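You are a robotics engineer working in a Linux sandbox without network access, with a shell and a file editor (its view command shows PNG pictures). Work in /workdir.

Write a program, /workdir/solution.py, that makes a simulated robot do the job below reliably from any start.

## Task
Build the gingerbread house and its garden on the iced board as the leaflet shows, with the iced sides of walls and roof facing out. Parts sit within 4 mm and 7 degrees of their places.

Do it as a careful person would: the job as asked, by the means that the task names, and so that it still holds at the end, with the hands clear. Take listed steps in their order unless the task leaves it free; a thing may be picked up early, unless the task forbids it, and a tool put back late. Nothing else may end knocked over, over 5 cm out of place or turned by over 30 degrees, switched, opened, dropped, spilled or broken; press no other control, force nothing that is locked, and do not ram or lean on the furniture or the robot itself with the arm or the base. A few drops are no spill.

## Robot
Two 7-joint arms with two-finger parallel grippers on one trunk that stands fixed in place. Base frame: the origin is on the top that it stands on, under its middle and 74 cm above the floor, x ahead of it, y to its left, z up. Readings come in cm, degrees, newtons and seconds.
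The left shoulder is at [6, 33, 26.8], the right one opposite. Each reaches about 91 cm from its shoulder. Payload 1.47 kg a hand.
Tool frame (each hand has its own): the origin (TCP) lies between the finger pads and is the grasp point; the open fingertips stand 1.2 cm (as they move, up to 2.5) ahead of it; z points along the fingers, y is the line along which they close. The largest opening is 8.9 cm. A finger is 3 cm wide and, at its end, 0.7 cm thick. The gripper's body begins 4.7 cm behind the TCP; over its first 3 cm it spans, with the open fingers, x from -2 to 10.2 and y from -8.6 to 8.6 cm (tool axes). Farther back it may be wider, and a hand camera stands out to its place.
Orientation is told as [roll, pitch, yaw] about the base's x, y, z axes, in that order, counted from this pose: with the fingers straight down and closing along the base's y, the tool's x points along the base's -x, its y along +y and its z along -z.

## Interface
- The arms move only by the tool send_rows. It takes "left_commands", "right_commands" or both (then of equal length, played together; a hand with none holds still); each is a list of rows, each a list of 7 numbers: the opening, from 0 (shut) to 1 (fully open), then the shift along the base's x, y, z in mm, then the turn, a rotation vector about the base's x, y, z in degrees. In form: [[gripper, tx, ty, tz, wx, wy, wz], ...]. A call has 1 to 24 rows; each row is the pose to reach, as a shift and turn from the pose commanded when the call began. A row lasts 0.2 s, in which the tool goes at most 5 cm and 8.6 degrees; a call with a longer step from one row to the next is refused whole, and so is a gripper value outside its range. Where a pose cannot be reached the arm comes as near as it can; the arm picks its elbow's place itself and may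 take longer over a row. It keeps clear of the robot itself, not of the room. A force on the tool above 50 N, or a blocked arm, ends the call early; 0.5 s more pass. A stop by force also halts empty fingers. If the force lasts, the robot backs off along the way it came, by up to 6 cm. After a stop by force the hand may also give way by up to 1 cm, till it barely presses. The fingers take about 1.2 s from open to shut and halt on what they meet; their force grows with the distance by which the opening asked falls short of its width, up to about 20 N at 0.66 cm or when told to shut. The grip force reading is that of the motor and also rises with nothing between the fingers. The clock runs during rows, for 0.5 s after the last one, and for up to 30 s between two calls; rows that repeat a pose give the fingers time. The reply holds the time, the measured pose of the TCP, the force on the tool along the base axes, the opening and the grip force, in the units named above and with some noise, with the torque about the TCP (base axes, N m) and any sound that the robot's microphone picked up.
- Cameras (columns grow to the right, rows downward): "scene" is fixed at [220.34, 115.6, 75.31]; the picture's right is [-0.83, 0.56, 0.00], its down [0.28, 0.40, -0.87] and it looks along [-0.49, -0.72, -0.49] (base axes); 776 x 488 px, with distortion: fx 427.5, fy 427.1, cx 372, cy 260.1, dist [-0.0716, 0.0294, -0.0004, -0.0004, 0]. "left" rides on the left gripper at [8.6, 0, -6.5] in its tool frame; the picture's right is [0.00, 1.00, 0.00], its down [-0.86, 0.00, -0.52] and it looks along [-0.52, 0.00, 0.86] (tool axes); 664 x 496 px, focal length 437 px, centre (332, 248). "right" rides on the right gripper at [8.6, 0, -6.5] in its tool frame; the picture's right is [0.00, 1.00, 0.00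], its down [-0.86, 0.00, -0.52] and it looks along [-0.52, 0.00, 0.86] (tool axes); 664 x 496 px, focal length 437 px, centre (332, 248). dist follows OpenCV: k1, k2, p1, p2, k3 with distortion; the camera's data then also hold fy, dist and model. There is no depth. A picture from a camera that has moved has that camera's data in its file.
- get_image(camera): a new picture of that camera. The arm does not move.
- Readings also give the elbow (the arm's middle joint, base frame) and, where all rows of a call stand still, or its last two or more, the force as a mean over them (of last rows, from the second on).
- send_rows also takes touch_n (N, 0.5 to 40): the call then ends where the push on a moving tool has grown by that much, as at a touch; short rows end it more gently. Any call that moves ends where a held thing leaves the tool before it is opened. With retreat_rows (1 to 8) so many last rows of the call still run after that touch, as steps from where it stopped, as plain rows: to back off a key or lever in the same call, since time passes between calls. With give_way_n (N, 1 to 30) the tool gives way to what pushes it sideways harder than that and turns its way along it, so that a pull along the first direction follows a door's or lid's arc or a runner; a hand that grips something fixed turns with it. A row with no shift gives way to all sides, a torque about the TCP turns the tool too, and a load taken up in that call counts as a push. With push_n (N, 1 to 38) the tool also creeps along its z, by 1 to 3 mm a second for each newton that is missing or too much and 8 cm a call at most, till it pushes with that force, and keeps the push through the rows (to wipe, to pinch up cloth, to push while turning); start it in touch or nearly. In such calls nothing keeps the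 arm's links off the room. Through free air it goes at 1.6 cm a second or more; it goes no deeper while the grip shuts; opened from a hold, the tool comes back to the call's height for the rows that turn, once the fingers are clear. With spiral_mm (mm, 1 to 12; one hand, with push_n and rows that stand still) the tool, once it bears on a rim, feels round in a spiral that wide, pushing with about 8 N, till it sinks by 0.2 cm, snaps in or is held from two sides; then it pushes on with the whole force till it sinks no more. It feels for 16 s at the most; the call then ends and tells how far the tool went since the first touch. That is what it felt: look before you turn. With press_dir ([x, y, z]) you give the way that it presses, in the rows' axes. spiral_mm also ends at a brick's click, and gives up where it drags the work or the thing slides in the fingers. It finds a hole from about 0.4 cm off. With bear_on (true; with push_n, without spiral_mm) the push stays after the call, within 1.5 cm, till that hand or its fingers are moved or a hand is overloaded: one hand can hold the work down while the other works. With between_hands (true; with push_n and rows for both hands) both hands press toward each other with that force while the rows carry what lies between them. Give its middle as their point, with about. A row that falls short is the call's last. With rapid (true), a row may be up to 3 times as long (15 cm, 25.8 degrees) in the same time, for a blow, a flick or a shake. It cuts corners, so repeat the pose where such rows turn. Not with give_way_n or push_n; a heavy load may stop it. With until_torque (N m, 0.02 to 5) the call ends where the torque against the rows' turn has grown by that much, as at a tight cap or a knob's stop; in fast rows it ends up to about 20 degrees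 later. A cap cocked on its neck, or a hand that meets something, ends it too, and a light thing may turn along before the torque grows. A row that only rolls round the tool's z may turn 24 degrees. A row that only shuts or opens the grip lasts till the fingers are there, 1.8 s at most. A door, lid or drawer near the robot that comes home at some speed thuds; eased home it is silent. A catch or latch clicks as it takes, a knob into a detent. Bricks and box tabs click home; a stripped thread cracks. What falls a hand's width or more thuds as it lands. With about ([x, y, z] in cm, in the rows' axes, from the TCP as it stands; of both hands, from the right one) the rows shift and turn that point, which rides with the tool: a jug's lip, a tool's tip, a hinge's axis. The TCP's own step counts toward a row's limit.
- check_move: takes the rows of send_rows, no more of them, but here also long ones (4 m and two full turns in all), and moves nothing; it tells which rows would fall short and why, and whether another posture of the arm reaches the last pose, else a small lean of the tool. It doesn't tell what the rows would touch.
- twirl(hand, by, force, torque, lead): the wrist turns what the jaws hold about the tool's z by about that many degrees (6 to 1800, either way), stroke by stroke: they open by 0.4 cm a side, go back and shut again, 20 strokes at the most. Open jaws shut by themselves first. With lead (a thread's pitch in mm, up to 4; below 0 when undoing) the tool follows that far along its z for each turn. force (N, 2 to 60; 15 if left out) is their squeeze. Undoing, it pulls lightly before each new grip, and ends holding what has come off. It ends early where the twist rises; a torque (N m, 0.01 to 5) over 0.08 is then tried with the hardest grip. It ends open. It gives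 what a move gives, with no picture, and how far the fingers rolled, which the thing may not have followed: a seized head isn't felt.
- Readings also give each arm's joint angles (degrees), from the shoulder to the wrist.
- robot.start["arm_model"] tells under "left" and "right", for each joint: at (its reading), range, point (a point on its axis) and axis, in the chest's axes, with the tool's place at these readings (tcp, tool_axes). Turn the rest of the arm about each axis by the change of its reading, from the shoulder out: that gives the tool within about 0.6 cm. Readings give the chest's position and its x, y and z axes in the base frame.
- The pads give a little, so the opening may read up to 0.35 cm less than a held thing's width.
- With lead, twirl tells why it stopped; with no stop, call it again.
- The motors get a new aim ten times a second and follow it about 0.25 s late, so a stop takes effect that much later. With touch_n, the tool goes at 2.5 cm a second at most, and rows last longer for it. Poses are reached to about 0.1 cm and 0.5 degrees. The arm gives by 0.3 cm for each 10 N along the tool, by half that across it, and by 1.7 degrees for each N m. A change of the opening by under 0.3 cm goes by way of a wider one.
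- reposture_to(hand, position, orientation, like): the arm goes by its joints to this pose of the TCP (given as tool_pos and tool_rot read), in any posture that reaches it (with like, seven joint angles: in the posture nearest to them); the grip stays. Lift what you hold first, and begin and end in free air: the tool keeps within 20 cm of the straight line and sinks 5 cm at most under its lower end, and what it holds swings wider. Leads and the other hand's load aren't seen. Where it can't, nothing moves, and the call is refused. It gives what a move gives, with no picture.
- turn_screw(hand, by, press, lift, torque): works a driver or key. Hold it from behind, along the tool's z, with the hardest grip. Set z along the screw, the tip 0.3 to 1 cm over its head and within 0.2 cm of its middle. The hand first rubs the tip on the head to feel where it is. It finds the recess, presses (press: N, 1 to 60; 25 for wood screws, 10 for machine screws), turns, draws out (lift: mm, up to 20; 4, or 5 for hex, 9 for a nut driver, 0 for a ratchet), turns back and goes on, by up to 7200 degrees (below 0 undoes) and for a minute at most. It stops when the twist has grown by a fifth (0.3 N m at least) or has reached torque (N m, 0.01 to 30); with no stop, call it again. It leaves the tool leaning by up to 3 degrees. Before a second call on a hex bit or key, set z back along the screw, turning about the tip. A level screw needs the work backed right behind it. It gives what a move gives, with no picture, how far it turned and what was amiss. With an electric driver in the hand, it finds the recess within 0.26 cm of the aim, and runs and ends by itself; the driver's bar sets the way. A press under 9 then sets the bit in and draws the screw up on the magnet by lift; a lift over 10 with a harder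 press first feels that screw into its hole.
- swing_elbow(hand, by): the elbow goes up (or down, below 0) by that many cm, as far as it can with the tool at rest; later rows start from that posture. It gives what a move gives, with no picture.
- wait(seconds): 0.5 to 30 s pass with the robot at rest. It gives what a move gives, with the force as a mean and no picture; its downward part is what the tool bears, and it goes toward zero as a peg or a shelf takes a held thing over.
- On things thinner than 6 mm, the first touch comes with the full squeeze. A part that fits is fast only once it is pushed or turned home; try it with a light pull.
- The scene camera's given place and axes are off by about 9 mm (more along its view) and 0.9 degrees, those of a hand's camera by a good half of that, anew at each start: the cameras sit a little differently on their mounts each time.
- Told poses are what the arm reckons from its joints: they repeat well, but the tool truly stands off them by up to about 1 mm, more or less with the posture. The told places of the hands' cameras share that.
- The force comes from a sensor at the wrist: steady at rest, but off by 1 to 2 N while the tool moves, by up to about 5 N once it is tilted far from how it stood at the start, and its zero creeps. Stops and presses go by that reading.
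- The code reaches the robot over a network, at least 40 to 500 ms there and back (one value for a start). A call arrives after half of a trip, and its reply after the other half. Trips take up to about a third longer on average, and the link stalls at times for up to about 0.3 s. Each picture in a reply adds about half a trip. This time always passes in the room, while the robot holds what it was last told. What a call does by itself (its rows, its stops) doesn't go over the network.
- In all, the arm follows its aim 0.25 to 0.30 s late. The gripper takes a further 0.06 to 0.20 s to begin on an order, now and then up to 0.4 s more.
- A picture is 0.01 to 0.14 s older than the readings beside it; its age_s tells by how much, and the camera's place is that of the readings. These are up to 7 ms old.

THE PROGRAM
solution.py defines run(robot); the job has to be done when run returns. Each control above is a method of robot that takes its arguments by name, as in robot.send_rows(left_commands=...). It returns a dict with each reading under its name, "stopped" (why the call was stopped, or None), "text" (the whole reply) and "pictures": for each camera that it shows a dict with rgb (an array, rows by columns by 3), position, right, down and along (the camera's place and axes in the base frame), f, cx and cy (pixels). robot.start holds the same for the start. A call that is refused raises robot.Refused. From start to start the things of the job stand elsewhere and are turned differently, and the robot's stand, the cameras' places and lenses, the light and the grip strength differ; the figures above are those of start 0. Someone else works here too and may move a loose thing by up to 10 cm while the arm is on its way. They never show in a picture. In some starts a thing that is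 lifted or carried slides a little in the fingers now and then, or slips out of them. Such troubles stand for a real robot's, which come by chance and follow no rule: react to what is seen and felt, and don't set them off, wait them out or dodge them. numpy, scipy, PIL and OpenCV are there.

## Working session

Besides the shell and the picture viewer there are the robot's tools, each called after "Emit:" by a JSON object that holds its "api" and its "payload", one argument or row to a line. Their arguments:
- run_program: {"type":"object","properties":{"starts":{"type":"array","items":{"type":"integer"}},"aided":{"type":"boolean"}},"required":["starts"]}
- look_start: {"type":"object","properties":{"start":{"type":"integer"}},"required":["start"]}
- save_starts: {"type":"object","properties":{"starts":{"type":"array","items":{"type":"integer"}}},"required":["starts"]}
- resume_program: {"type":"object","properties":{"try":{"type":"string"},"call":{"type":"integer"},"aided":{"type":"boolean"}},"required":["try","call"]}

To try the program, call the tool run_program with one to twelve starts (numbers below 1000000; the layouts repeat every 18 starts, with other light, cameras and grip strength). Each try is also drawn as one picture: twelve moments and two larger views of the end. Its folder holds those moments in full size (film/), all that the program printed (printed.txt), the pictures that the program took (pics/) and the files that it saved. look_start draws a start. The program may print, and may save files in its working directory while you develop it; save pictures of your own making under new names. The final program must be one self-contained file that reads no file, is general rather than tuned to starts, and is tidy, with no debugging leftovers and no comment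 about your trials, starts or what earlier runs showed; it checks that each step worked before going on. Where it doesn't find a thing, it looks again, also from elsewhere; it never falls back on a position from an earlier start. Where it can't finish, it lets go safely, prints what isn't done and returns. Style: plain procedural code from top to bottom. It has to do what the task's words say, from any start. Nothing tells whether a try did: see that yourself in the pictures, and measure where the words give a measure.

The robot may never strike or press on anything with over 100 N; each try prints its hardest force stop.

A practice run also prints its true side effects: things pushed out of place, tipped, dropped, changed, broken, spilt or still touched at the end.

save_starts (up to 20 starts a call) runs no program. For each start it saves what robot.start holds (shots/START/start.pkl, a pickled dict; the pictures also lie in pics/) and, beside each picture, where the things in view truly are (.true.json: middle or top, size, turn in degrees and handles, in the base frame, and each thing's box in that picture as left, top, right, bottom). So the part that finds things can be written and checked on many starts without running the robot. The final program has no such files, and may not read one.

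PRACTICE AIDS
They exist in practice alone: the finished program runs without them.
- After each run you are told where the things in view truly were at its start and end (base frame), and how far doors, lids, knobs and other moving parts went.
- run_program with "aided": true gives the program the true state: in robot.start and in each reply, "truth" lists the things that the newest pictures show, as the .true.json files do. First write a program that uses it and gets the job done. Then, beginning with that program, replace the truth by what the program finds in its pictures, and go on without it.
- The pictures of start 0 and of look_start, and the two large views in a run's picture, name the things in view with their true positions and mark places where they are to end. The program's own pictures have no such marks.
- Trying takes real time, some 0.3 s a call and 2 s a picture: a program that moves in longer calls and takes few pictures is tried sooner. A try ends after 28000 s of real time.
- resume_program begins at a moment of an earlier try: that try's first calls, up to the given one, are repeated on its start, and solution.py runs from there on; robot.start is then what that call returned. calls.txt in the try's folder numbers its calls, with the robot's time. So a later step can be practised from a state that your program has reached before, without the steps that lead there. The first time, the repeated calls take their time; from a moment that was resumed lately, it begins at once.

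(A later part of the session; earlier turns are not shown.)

```bash
cd /workdir && ls && wc -l src/*.py && cat dev/lg.sh
```

```text
dev
mk.sh
pics
runs
shots
solution.py
src
start0
v
  269 src/a_geometry.py
  323 src/b_arms.py
  397 src/c_vision.py
  228 src/d_finding.py
  146 src/e_planning.py
  178 src/f_handling.py
  112 src/g_job.py
 1653 total
#!/bin/bash
# lg.sh run [egrep -v pattern]
cat runs/$1*/log.txt | grep -Ev "${2:-zzzz}" | uniq | sed -E 's/ [0-9]+s\/[0-9]+ / /; s/ +/ /g; s/\[ /[/g; s/ \]/]/g; s/([ [-])0\./\1./g; s/true-est/Δ/; s/stopped in row/row/; s/\((left|right) hand\)//; s/send_rows //' | cut -c1-200
```

```bash
cd /workdir && cat src/a_geometry.py src/b_arms.py
```

```text
"""Builds the gingerbread house and its garden on the iced board.

Lengths are in cm and angles in degrees; a pose is a 4 x 4 matrix. In its own frame a part
stands upright on the origin, with x along its width and its iced side toward -y. The board
and the racks have x along their length and their front toward -y.
"""
from functools import lru_cache
from itertools import product
from types import SimpleNamespace

import cv2
import numpy as np
from scipy.spatial import ConvexHull
from scipy.spatial.transform import Rotation


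# ---------------------------------------------------------------- poses

X, Y, Z = np.eye(3)


def unit(v):
    v = np.asarray(v, float)
    return v / np.maximum(np.linalg.norm(v, axis=-1, keepdims=True), 1e-12)


def pose(place=(0, 0, 0), axes=np.eye(3)):
    result = np.zeros(np.shape(axes)[:-2] + (4, 4))
    result[..., :3, :3], result[..., :3, 3], result[..., 3, 3] = axes, place, 1
    return result


def shift(x=0.0, y=0.0, z=0.0):
    return pose((x, y, z))


def spin(axis, degrees):
    """Rotation matrices about one or many unit axes by one or many angles."""
    cross = np.cross(np.eye(3), np.asarray(axis, float)[..., None, :])
    angle = np.radians(degrees)[..., None, None]
    return np.eye(3) + np.sin(angle) * cross + (1 - np.cos(angle)) * (cross @ cross)


def turn(axis, degrees):
    return pose(axes=spin(axis, degrees))


def inverse(frame):
    return pose(-frame[:3, :3].T @ frame[:3, 3], frame[:3, :3].T)


def carry(frames, points):
    """The points of a frame (or of each of many frames) in the outer frame."""
    return np.asarray(points) @ np.swapaxes(frames[..., :3, :3], -1, -2) + frames[..., None, :3, 3]


def point_of(frame, point):
    return frame[:3, :3] @ np.asarray(point, float) + frame[:3, 3]


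def nudged(frame, change, pivot=(0, 0, 0)):
    """The pose shifted by change[:3] and turned by change[3:] about its own point pivot."""
    axes = Rotation.from_rotvec(np.radians(change[..., 3:])).as_matrix() @ frame[:3, :3]
    return pose(point_of(frame, pivot) + change[..., :3] - axes @ np.asarray(pivot, float), axes)


def difference(start, end, pivot=(0, 0, 0)):
    """The change with which nudged() leads from start to end."""
    turning = Rotation.from_matrix(end[:3, :3] @ start[:3, :3].T).as_rotvec(degrees=True)
    return np.r_[point_of(end, pivot) - point_of(start, pivot), turning]


def apart(start, end, pivot=(0, 0, 0)):
    """The distance and the angle between two poses."""
    change = difference(start, end, pivot)
    return np.linalg.norm(change[:3]), np.linalg.norm(change[3:])


def close_to(start, end, distance, angle, pivot=(0, 0, 0)):
    return all(np.array(apart(start, end, pivot)) <= (distance, angle))


def angle_about(axis, start, end):
    """The angle about the axis that turns start toward end."""
    sine = (np.cross(start, end) * axis).sum(-1)
    cosine = (start * end).sum(-1) - (start * axis).sum(-1) * (end * axis).sum(-1)
    return np.degrees(np.arctan2(sine, cosine))


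# ---------------------------------------------------------------- the kit

COMPASS = unit([way for way in product((-1, 0, 1), repeat=3) if any(way)])


def box(xs, ys, zs):
    return np.array(list(product(xs, ys, zs)), float)


def plate(thickness, *outlines):
    """Convex pieces of a flat part, from their outlines in x and z."""
    return [np.array([(x, y, z) for x, z in outline for y in (-thickness / 2, thickness / 2)])
            for outline in outlines]


def mirrored(outline):
    return [(-x, z) for x, z in outline]


def whole(half):
    return half + mirrored(half)


def pair(outline):
    return outline, mirrored(outline)


def ring(radius, z=0.0, count=20):
    angles = np.arange(count) * 2 * np.pi / count
    return np.c_[radius * np.cos(angles), radius * np.sin(angles), np.full(count, z)]


def skin(corners, spacing):
    """Points that cover the surface of a convex piece."""
    points = [corners]
    for a, b, c in corners[ConvexHull(corners).simplices]:
        n = int(1.5 * max(np.linalg.norm([a - b, b - c, c - a], axis=1)) / spacing) + 1
        i, j = np.triu_indices(n + 1)
        points.append(a + np.outer(i / n, b - a) + np.outer(1 - j / n, c - a))
    points = np.vstack(points)
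    return np.vstack([corners, points[np.unique(np.round(points / spacing), axis=0, return_index=True)[1]]])


def facets(pieces, count=500):
    """Points spread evenly over the outside of the pieces, each with its normal and its colour."""
    triangles, normals, colours = [], [], []
    for piece in pieces:
        hull = ConvexHull(piece.corners)
        triangles += list(piece.corners[hull.simplices])
        normals += list(hull.equations[:, :3])
        colours += [piece.colour] * len(hull.simplices)
    a, b, c = np.swapaxes(triangles, 0, 1)
    areas = np.cumsum(np.linalg.norm(np.cross(b - a, c - a), axis=1))
    steps = np.arange(count) + 0.5
    k = np.searchsorted(areas, steps / count * areas[-1])
    u, v = np.sqrt(steps * 0.7549 % 1)[:, None], (steps * 0.5698 % 1)[:, None]
    points, normals = a[k] + u * (b[k] - a[k] + v * (c[k] - b[k])), np.array(normals)[k]
    outside = np.all([depth_in(piece, points + 0.03 * normals) < 0 for piece in pieces], axis=0)
    return SimpleNamespace(points=points[outside], normals=normals[outside], colours=np.array(colours)[k][outside])


def depth_in(piece, points):
    """How deep the points lie in a convex piece; below zero outside."""
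    return -(points @ piece.bounds[:, :3].T + piece.bounds[:, 3]).max(1)


def shape(**coloured_pieces):
    """A rigid shape made of convex pieces, listed by their colours."""
    pieces = []
    for colour, corner_sets in coloured_pieces.items():
        for corners in corner_sets:
            planes = np.unique(np.round(ConvexHull(corners).equations, 4), axis=0)
            bounds = np.r_[planes, np.c_[COMPASS, -(corners @ COMPASS.T).max(0)]]
            pieces.append(SimpleNamespace(colour=colour, corners=corners, planes=planes, bounds=bounds))
    corners = np.vstack([piece.corners for piece in pieces])
    low, high = corners.min(0), corners.max(0)
    spacing = max(0.35, (high - low).max() / 28)
    return SimpleNamespace(pieces=pieces, corners=corners, low=low, high=high, middle=(low + high) / 2,
                           skin=np.vstack([skin(piece.corners, spacing) for piece in pieces]), facets=facets(pieces))


def gable(*lower_outlines):
    return plate(0.7, *lower_outlines, whole([(6.2, 5.5), (5.94, 6.22), (0, 11.2)]),
                 *pair([(5.94, 6.22), (6.25, 5.3), (7.05, 6.3), (6.45, 6.83)]))


def cane_pieces():
    radius, bend, height = 0.48, 1.03, 6.6
    rings = [carry(shift(bend, 0, height) @ turn(Y, angle) @ shift(-bend), ring(radius, count=12))
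             for angle in np.linspace(0, 192, 9)]
    shaft = np.vstack([ring(radius - 0.12), ring(radius, 0.15), ring(radius, height)])
    return [shaft] + [np.vstack(ends) for ends in zip(rings, rings[1:])]


DECKS = ("board", "house rack", "garden rack")
DECK = 1.8          # height of the board and of the racks
SLOT_FLOOR = 0.6    # height of the bottom of their slots
PITCH = 40.0        # slope of the roof
LEAFLET_SHEET = shift(z=0.5) @ turn(X, -30)

SHAPES = {
    "trunk": shape(dark=[box((-13, 4.3), (-5, 5), (0, 10)), box((-4, 2), (-2.5, 2.5), (10, 100)),
                         box((-60, -15), (-150, 150), (0, 150))]),   # with the unseen room behind it
    "clutter": shape(dark=[box((-60, -17), (-15, 15), (0, 16))]),   # whatever stands beyond the house rack
    "board": shape(white=[box((-13, 13), (-10, 10), (0, DECK))]),
    "house rack": shape(wood=[box((-14, 14), (-11.5, 11.5), (0, DECK))]),
    "garden rack": shape(wood=[box((-13.5, 13.5), (-11.5, 11.5), (0, DECK))]),
    "leaflet": shape(white=[carry(LEAFLET_SHEET, box((-21.5, 21.5), (-0.5, 1), (-0.5, 30.5))),
                            np.r_[box((-18, 18), (2, 21), (0,)), box((-18, 18), (12,), (20,))]]),
    "back gable": shape(brown=gable(whole([(5, 0), (5, 4.75)]), whole([(5, 4.75), (6.25, 5.3), (6.2, 5.5)]))),
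    "front gable": shape(brown=gable(*pair([(1.3, 0), (5, 0), (5, 4.75), (1.3, 4.75)]),
                                     *pair([(1.3, 4.75), (5, 4.75), (6.25, 5.3), (6.2, 5.5), (0.8, 5.5)]))),
    "wall": shape(brown=plate(0.7, whole([(3.4, 0), (3.4, 6.4)]))),
    "roof": shape(brown=plate(0.7, whole([(5.5, 0), (5.5, 7.6)]))),
    "door": shape(red=plate(0.7, whole([(1.3, 0), (1.3, 4.4), (0.75, 5.2)]))),
    "chimney": shape(brown=plate(2.4, *pair([(0, 1.13), (1.35, 0), (1.8, 0), (1.8, 3.6), (0, 3.6)])),
                     white=plate(2.6, whole([(1.9, 3.6), (1.9, 4.0), (1.8, 4.1)]))),
    "tree foot": shape(green=plate(0.6, whole([(1.2, 0), (1.2, 1.3)]), whole([(2.33, 1.3), (1.45, 3.15)]),
                                   whole([(1.82, 3.15), (1.58, 3.65)]),
                                   *pair([(0.35, 3.65), (1.58, 3.65), (1.07, 4.7), (0.35, 4.7)]),
                                   *pair([(0.35, 4.7), (1.33, 4.7), (0.7, 6.0), (0.38, 6.0)]))),
    "tree tip": shape(green=plate(0.6, *pair([(0.35, 0), (2.35, 0), (1.45, 1.9), (0.35, 1.9)]),
                                  *pair([(0.35, 1.9), (1.82, 1.9), (1.58, 2.4), (0.35, 2.4)]),
                                  whole([(1.58, 2.4), (1.07, 3.42)]), whole([(1.35, 3.42), (0.03, 6.25)]))),
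    "cane": shape(candy=cane_pieces()),
}
GUMDROP = np.vstack([ring(0.8), ring(0.9, 0.12), ring(0.9, 2.1), ring(0.75, 2.6), ring(0.42, 2.9)])
SHAPES["purple gumdrop"], SHAPES["orange gumdrop"] = shape(purple=[GUMDROP]), shape(orange=[GUMDROP])

# The board's slots (x, y, length along x, length along y) and round holes (x, y, diameter).
SLOTS = [(0, 7.75, 10.1, 0.8), (0, -0.55, 10.1, 0.8), (-4.65, 3.6, 0.8, 6.9), (4.65, 3.6, 0.8, 6.9),
         (1.8, -2.7, 0.8, 2.7), (-9.5, -4.4, 2.5, 0.7), (9.5, -4.4, 2.5, 0.7)]
HOLES = [(-10.2, 5.6, 1.03), (10.2, 5.6, 1.03)] + [(x, -7.7, 1.9) for x in (-5.4, -1.8, 1.8, 5.4)]

# What each rack is cut to hold, and where.
PACKED = {
    "house rack": [("back gable", -7, 9, SLOT_FLOOR), ("front gable", -7, 1.5, SLOT_FLOOR),
                   ("wall", -7, -6.5, SLOT_FLOOR), ("wall", 7, -6.5, SLOT_FLOOR),
                   ("roof", 7, 1.5, SLOT_FLOOR), ("roof", 7, 9, SLOT_FLOOR)],
    "garden rack": [("door", 3.5, 2, SLOT_FLOOR),
                    ("tree foot", -9.5, 2.5, SLOT_FLOOR), ("tree foot", -3, 2.5, SLOT_FLOOR),
                    ("tree tip", -9.5, 8.5, SLOT_FLOOR), ("tree tip", -3, 8.5, SLOT_FLOOR),
                    ("purple gumdrop", -9, -6.5, DECK), ("orange gumdrop", -3, -6.5, DECK),
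                    ("purple gumdrop", 3, -6.5, DECK), ("orange gumdrop", 9, -6.5, DECK)],
}
RACK_HOLES = [(4, 8.5), (9.5, 8.5)]


def add_thing(job, kind, local, base=None):
    thing = SimpleNamespace(kind=kind, shape=SHAPES[kind], base=base, local=local, place=None, lost=False)
    job.things.append(thing)
    return thing


def where(thing):
    """The pose of a thing or a tool in the base frame."""
    return thing.local if thing.base is None else where(thing.base) @ thing.local


def middle_of(thing):
    return point_of(where(thing), thing.shape.middle)


def note_pose(thing, frame, base):
    """Records where a thing is, and what it moves along with."""
    thing.base, thing.local = base, frame if base is None else inverse(where(base)) @ frame


def in_hand(part):
    return hasattr(part.base, "hand")


def things_on(job, base):
    return [thing for thing in job.things if thing.base is base]


def things_but(job, *left_out):
    return [thing for thing in job.things if all(thing is not other for other in left_out)]


# ---------------------------------------------------------------- the arms

DOWN = turn(Y, 180)     # the tool's axes at roll, pitch and yaw zero
FULL_GAP = 8.88


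def load_arm(start, hand):
    """An arm's joints and tool as they lie with all joint readings at zero, and its camera."""
    model = start["arm_model"][hand]
    chest = pose(start["chest position"], np.transpose(start["chest axes"]))
    frame, axes, points = chest, [], []
    for axis, point, angle in zip(unit(model["axis"]), np.array(model["point"]), model["at"]):
        axes.append(frame[:3, :3] @ axis)
        points.append(point_of(frame, point))
        frame = frame @ pose(point) @ turn(axis, -angle) @ pose(-point)
    tool = pose(model["tcp"], Rotation.from_matrix(np.transpose(model["tool_axes"])).as_matrix())
    return SimpleNamespace(hand=hand, axes=unit(axes), points=np.array(points), zero_tool=frame @ tool,
                           limits=np.array(model["range"]), base=None, bound_for=[], swing=0, asked_gap=FULL_GAP,
                           mount=inverse(chest @ tool) @ told_camera(start["pictures"][hand]), mount_error=np.eye(4))


def told_camera(picture):
    axes = np.transpose([picture["right"], picture["down"], picture["along"]])
    return pose(picture["position"], Rotation.from_matrix(axes).as_matrix())


def link_frames(arm, postures):
    """For many postures: how each of the seven links has moved from zero, and the tool's pose."""
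    frames = [np.tile(np.eye(4), (len(postures), 1, 1))]
    for axis, point, angles in zip(arm.axes, arm.points, np.transpose(postures)):
        joint = frames[0].copy()
        joint[:, :3, :3] = spin(axis, angles)
        joint[:, :3, 3] = point - joint[:, :3, :3] @ point
        frames.append(frames[-1] @ joint)
    return frames[1:] + [frames[-1] @ arm.zero_tool]


def tool_at(arm, posture):
    return link_frames(arm, [posture])[-1][0]


def postures_for(arm, tool):
    """The postures that reach a pose, found in closed form for a sweep of the last joint."""
    axes, (shoulder, elbow, wrist, flange) = arm.axes, arm.points[[0, 3, 5, 6]]
    moved = tool @ inverse(arm.zero_tool)
    q7 = np.arange(-166.0, 167.0, 2.0)
    hand = moved[:3, :3] @ spin(axes[6], -q7)
    reach = point_of(moved, flange) + hand @ (wrist - flange) - shoulder
    upper, fore = elbow - shoulder, wrist - elbow
    cosine = ((reach ** 2).sum(1) - upper @ upper - fore @ fore) / (2 * np.linalg.norm(upper) * np.linalg.norm(fore))
    within = np.abs(cosine) < 0.95
    if not within.any():
        return np.zeros((0, 7))
    q7, hand, reach = q7[within], hand[within], unit(reach[within])
    q4 = angle_about(axes[3], fore, upper) + np.degrees(np.arccos(cosine[within]))
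    bent = spin(axes[3], q4)
    span = unit(upper + bent @ fore)
    swing = unit(np.cross(span, reach))
    aimed = spin(swing, angle_about(swing, span, reach))
    roll_axis, pitch_axis = aimed @ bent @ axes[4], hand @ axes[5]
    along_roll, along_pitch = (roll_axis * reach).sum(1), (pitch_axis * reach).sum(1)
    ratio = -along_roll * along_pitch / np.sqrt(np.maximum((1 - along_roll ** 2) * (1 - along_pitch ** 2), 1e-9))
    found = []
    for side, lean in product((1, -1), (1, -1)):
        swivel = angle_about(reach, roll_axis, pitch_axis) + side * np.degrees(np.arccos(np.clip(ratio, -1, 1)))
        ball = spin(reach, swivel) @ aimed
        q1 = angle_about(axes[0], lean * np.cross(axes[1], axes[2]), ball @ axes[2])
        rest = spin(axes[0], -q1) @ ball
        q2 = angle_about(axes[1], axes[2], rest @ axes[2])
        q3 = angle_about(axes[2], axes[1], spin(axes[1], -q2) @ rest @ axes[1])
        rest = np.swapaxes(ball @ bent, 1, 2) @ hand
        q5 = angle_about(axes[4], axes[5], rest @ axes[5])
        q6 = angle_about(axes[5], axes[6], spin(axes[4], -q5) @ rest @ axes[6])
        found.append(np.c_[q1, q2, q3, q4, q5, q6, q7][np.abs(ratio) < 1])
    found = np.vstack(found)
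    return found[((found > arm.limits[:, 0] + 6) & (found < arm.limits[:, 1] - 6)).all(1)]


def awkwardness(arm, postures):
    """Low for postures with the elbow up and the joints away from their ends."""
    postures = np.atleast_2d(postures)
    elbow_height = carry(link_frames(arm, postures)[2], arm.points[3:4])[:, 0, 2]
    middle, width = np.array([(0, 0, 0, 110, 0, 75, 0), (110, 70, 50, 70, 90, 70, 170)])
    return ((((postures - middle) / width) ** 2).sum(1) + (np.maximum(48 - elbow_height, 0) / 8) ** 2
            + 3 * (postures[:, 0] < arm.swing))


# ---------------------------------------------------------------- room to move

HAND_BODY = [np.r_[box((-2.2, 2.2), (-5.2, 5.2), (-4.7,)), box((-3.6, 3.6), (-4.5, 4.5), (-15,))],
             box((-5.6, -3.2), (-2.2, 2.2), (-11.5, -7.6)), box((7.2, 10.9), (-1.4, 1.4), (-9.6, -6.1)),
             np.r_[box((3,), (-0.6, 0.6), (-12.7, -11.2)), box((8,), (-0.6, 0.6), (-9.5, -8))]]


def fingertip(gap):
    """How far the fingertips stand ahead of the TCP; the fingers swing on links."""
    return np.sqrt(5.47 ** 2 - (gap / 2 - 0.94) ** 2) - 2.97


def finger_pieces(gap):
    tip, half = fingertip(gap), gap / 2
    one = [box((-1.5, 1.5), (half, half + 0.7), (tip - 3.75, tip)),
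           box((-0.9, 0.9), (half + 0.7, half + 1.35), (tip - 5, tip - 0.8)),
           np.r_[box((-1.4, 1.4), (half + 0.2, half + 1.5), (tip - 3.9,)), box((-1.4, 1.4), (1.3, 2.7), (-4.7,))],
           np.r_[box((-0.7, 0.7), (half + 1.4,), (tip - 3.9, tip - 5)),
                 box((-0.7, 0.7), (5.45 + 0.37 * gap,), (-3.4 - 0.3 * gap, -5 - 0.3 * gap))]]
    return one + [piece * (1, -1, 1) for piece in one]


@lru_cache(maxsize=None)
def hand_balls(gap):
    """The gripper with its camera as balls in the tool frame: x, y, z, radius."""
    fingers = np.vstack([skin(piece, 0.55) for piece in finger_pieces(gap)])
    body = np.vstack([skin(piece, 1.0) for piece in HAND_BODY])
    return np.r_[np.c_[fingers, np.zeros(len(fingers))], np.c_[body, np.full(len(body), 0.3)]]


def carry_balls(frames, balls):
    centres = carry(np.asarray(frames), balls[:, :3]).reshape(-1, 3)
    return np.c_[centres, np.resize(balls[:, 3], len(centres))]


def chain(start, end, radius):
    return np.c_[np.linspace(start, end, 6), np.full(6, radius)]


def link_balls(arm, postures):
    """Balls round the column, the upper arm, the forearm and the wrist, with the motors at their sides."""
    frames = link_frames(arm, postures)
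    shoulder, elbow, wrist, flange = arm.points[[0, 3, 5, 6]]
    outward = np.sign(shoulder[1]) * Y
    return [chain(shoulder * (1, 1, 0), shoulder, 6.5),
            np.r_[carry_balls(frames[1], chain(shoulder, shoulder - 4 * outward + 10 * Z, 5)),
                  carry_balls(frames[2], np.r_[chain(shoulder + 10 * Z, elbow, 5), chain(elbow, elbow + 7 * outward, 5)])],
            carry_balls(frames[3], chain(wrist - 25 * Z, wrist, 5)),
            carry_balls(frames[5], np.r_[chain(wrist - 4 * Y, wrist + 4 * Y, 5.5), chain(flange - 11 * Z, flange, 5)])]


def free_swing(job, arm):
    """How far outward the first joint can turn before the motor inside the shoulder comes near anything."""
    shoulder = arm.points[0]
    for angle in range(20, -180, -5):
        motor = shoulder + spin(arm.axes[0], angle) @ (-7.5 * np.sign(shoulder[1]) * Y)
        if clearance(np.r_[motor, 5][None], job.things) < 0.5:
            break
    return angle + 10


def clearance(balls, things, table=True, enough=3.0):
    """The least distance of the balls from the things and the table, up to what is enough."""
    least = min(enough, (balls[:, 2] - balls[:, 3]).min()) if table else enough
    for thing in things:
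        frame = where(thing)
        near = balls[balls[:, 2] - balls[:, 3] < carry(frame, thing.shape.corners)[:, 2].max() + least]
        local = carry(inverse(frame), near[:, :3])
        inside = np.maximum(thing.shape.low - local, local - thing.shape.high).max(1) - near[:, 3] < least
        if inside.any():
            for piece in thing.shape.pieces:
                least = min(least, (-depth_in(piece, local[inside]) - near[inside, 3]).min())
    return least


def ball_gap(some, others):
    squares = (some[:, :3] ** 2).sum(1)[:, None] + (others[:, :3] ** 2).sum(1) - 2 * some[:, :3] @ others[:, :3].T
    return (np.sqrt(np.maximum(squares, 0)) - some[:, 3:] - others[:, 3]).min()


def part_balls(part, frame):
    return np.c_[carry(frame, part.shape.skin), np.zeros(len(part.shape.skin))]


def other_arm(job, arm):
    return job.arms[arm is job.arms[0]]


def arm_clearance(job, arm, postures, with_other=True):
    """The room that the links have toward the things, and that the hand has toward the robot."""
    column, upper, fore, wrist = link_balls(arm, postures)
    coarse = hand_balls(FULL_GAP)[::25] + (0, 0, 0, 1)
    hand = carry_balls(link_frames(arm, postures)[-1], coarse)
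    other = other_arm(job, arm)
    claimed = [other.posture] + other.bound_for
    others = link_balls(other, claimed) + [carry_balls(link_frames(other, claimed)[-1], coarse)]
    others = np.vstack(others) if with_other else others[0]
    return min(clearance(np.r_[upper, fore, wrist], things_but(job, *things_on(job, arm))),
               ball_gap(np.r_[hand, wrist], column), ball_gap(np.r_[hand, wrist, fore], others) - 2)


def moving_clearance(job, arm, postures):
    """The room that the arm, its hand and its load have in these postures."""
    held = things_on(job, arm)
    balls = np.vstack([hand_balls(round(arm.gap, 1))[::3]] + [part_balls(part, part.local)[::3] for part in held])
    return min(clearance(carry_balls(link_frames(arm, postures)[-1], balls), things_but(job, *held)),
               arm_clearance(job, arm, postures))


def best_posture(job, arm, tool, near=None, with_other=True):
    """A comfortable posture for a pose that keeps the links clear, or None."""
    postures = postures_for(arm, tool)
    if not len(postures):
        return None
    cost = awkwardness(arm, postures)
    usable = cost < 9
    if near is not None:
        cost = cost + (((postures - near) / 150) ** 2).sum(1)
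    for posture in postures[usable][np.argsort(cost[usable])][:40:5]:
        if arm_clearance(job, arm, [posture], with_other) > 1.0:
            return posture
    return None


def joint_path(start, end):
    return np.linspace(start, end, int(np.abs((end - start) * (1, 1, 1, 1, 0.6, 0.6, 0.3)).max() / 1.5) + 2)


def raised(job, arm, posture, height):
    """A like posture with the tool at least that high, drawn in as far as it has to be."""
    tool = tool_at(arm, posture)
    tool[2, 3] = max(tool[2, 3], height)
    inward = unit((arm.points[0] - tool[:3, 3]) * (1, 1, 0))
    for drawn_in in (0, 4, 8, 14, -6):
        postures = postures_for(arm, pose(inward * drawn_in) @ tool)
        if len(postures):
            nearest = postures[np.argmin(((postures - posture) ** 2).sum(1))]
            if np.abs(nearest - posture).max() < 70:
                return nearest
    return posture


def plan_route(job, arm, goal):
    """Postures that lead to the goal with the joints turning evenly between them, or None."""
    start, known = arm.posture, {}
    at_ends = [moving_clearance(job, arm, [end]) - 0.3 for end in (start, goal)]

    def leg_is_clear(a, b):
        key = a.tobytes() + b.tobytes()
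        if key not in known:
            needed = min([1.5] + [room for room, end in zip(at_ends, (start, goal)) if a is end or b is end])
            known[key] = moving_clearance(job, arm, joint_path(a, b)) > needed
        return known[key]

    if leg_is_clear(start, goal):
        return [goal]
    for height in (22, 29, 36, 44):
        first, middle, last = (raised(job, arm, q, height) for q in (start, (start + goal) / 2, goal))
        for via in ([middle], [first], [last], [first, last], [first, middle, last]):
            if all(leg_is_clear(a, b) for a, b in zip([start] + via, via + [goal])):
                return via + [goal]
    first, last = (raised(job, arm, end, 29) for end in (start, goal))
    before, after = [first] * bool(leg_is_clear(start, first)), [last] * bool(leg_is_clear(last, goal))
    random = np.random.default_rng(0)
    for spread in np.linspace(3, 25, 40):
        aside = start + (goal - start) * np.round(random.uniform(size=7) * 2) / 2 + random.normal(size=7) * spread
        via = before + [np.clip(aside, arm.limits[:, 0] + 8, arm.limits[:, 1] - 8)] + after
        if all(leg_is_clear(a, b) for a, b in zip([start] + via, via + [goal])):
            return via + [goal]
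    return None


# ---------------------------------------------------------------- moving

def note_readings(job, reply):
    for arm in job.arms:
        angles = Rotation.from_euler("xyz", reply[arm.hand + "_tool_rot"], degrees=True)
        arm.local = pose(reply[arm.hand + "_tool_pos"], angles.as_matrix()) @ DOWN
        arm.posture = np.array(reply[arm.hand + "_joint angles"], float)
        arm.gap = reply[arm.hand + "_finger_gap"]
        arm.squeeze = reply[arm.hand + "_grasp_force"]
    return not reply["stopped"]


def glide(job, arm, *goals, gap=None, step=2.5, turn_step=6.0, rest=0, **options):
    """Moves the tool in straight lines through the goals. False if it was stopped on the way."""
    arm.asked_gap = arm.asked_gap if gap is None else gap
    tools = [where(arm)]
    for goal in goals:
        start = tools[-1]
        count = int(max(np.array(apart(start, goal)) / (step, turn_step))) + 1
        tools += [nudged(start, difference(start, goal) * k / count) for k in range(1, count + 1)]
    tools = tools[1:] + tools[-1:] * rest
    for first in range(0, len(tools), 24):
        if not close_to(where(arm), tools[first], 4.9, 8.5):
            return False
        opening = float(np.clip(arm.asked_gap / FULL_GAP, 0, 1))
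        rows = [[opening] + (difference(where(arm), tool) * (10, 10, 10, 1, 1, 1)).tolist()
                for tool in tools[first:first + 24]]
        if not note_readings(job, job.robot.send_rows(**{arm.hand + "_commands": rows}, **options)):
            return False
    return True


def set_gap(job, arm, gap):
    glide(job, arm, gap=gap, rest=1)


def travel(job, arm, goal):
    """Takes the arm through free air into a posture. False if it can't get there."""
    route = plan_route(job, arm, goal)
    for posture in route or []:
        tool = tool_at(arm, posture)
        angles = Rotation.from_matrix((tool @ DOWN)[:3, :3]).as_euler("xyz", degrees=True)
        try:
            note_readings(job, job.robot.reposture_to(hand=arm.hand, position=tool[:3, 3].tolist(),
                                                      orientation=angles.tolist(), like=posture.tolist()))
        except job.robot.Refused:
            glide(job, arm, *link_frames(arm, joint_path(arm.posture, posture)[:0:-2][::-1])[-1], step=4)
        if not close_to(where(arm), tool, 1.0, 4.0):
            return False
    return route is not None


def park(job, arm):
    """Puts an arm high up in front of its own shoulder, out of the other's way."""
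    side = np.sign(arm.points[0, 1])
    spot = arm.points[0] + (24, side * 19, 12)
    if np.linalg.norm(where(arm)[:3, 3] - spot) < 3:
        return
    for yaw in (-90, 0, 90, 180):
        posture = best_posture(job, arm, pose(spot) @ turn(Z, side * yaw) @ DOWN, arm.posture)
        if posture is not None and travel(job, arm, posture):
            return
```

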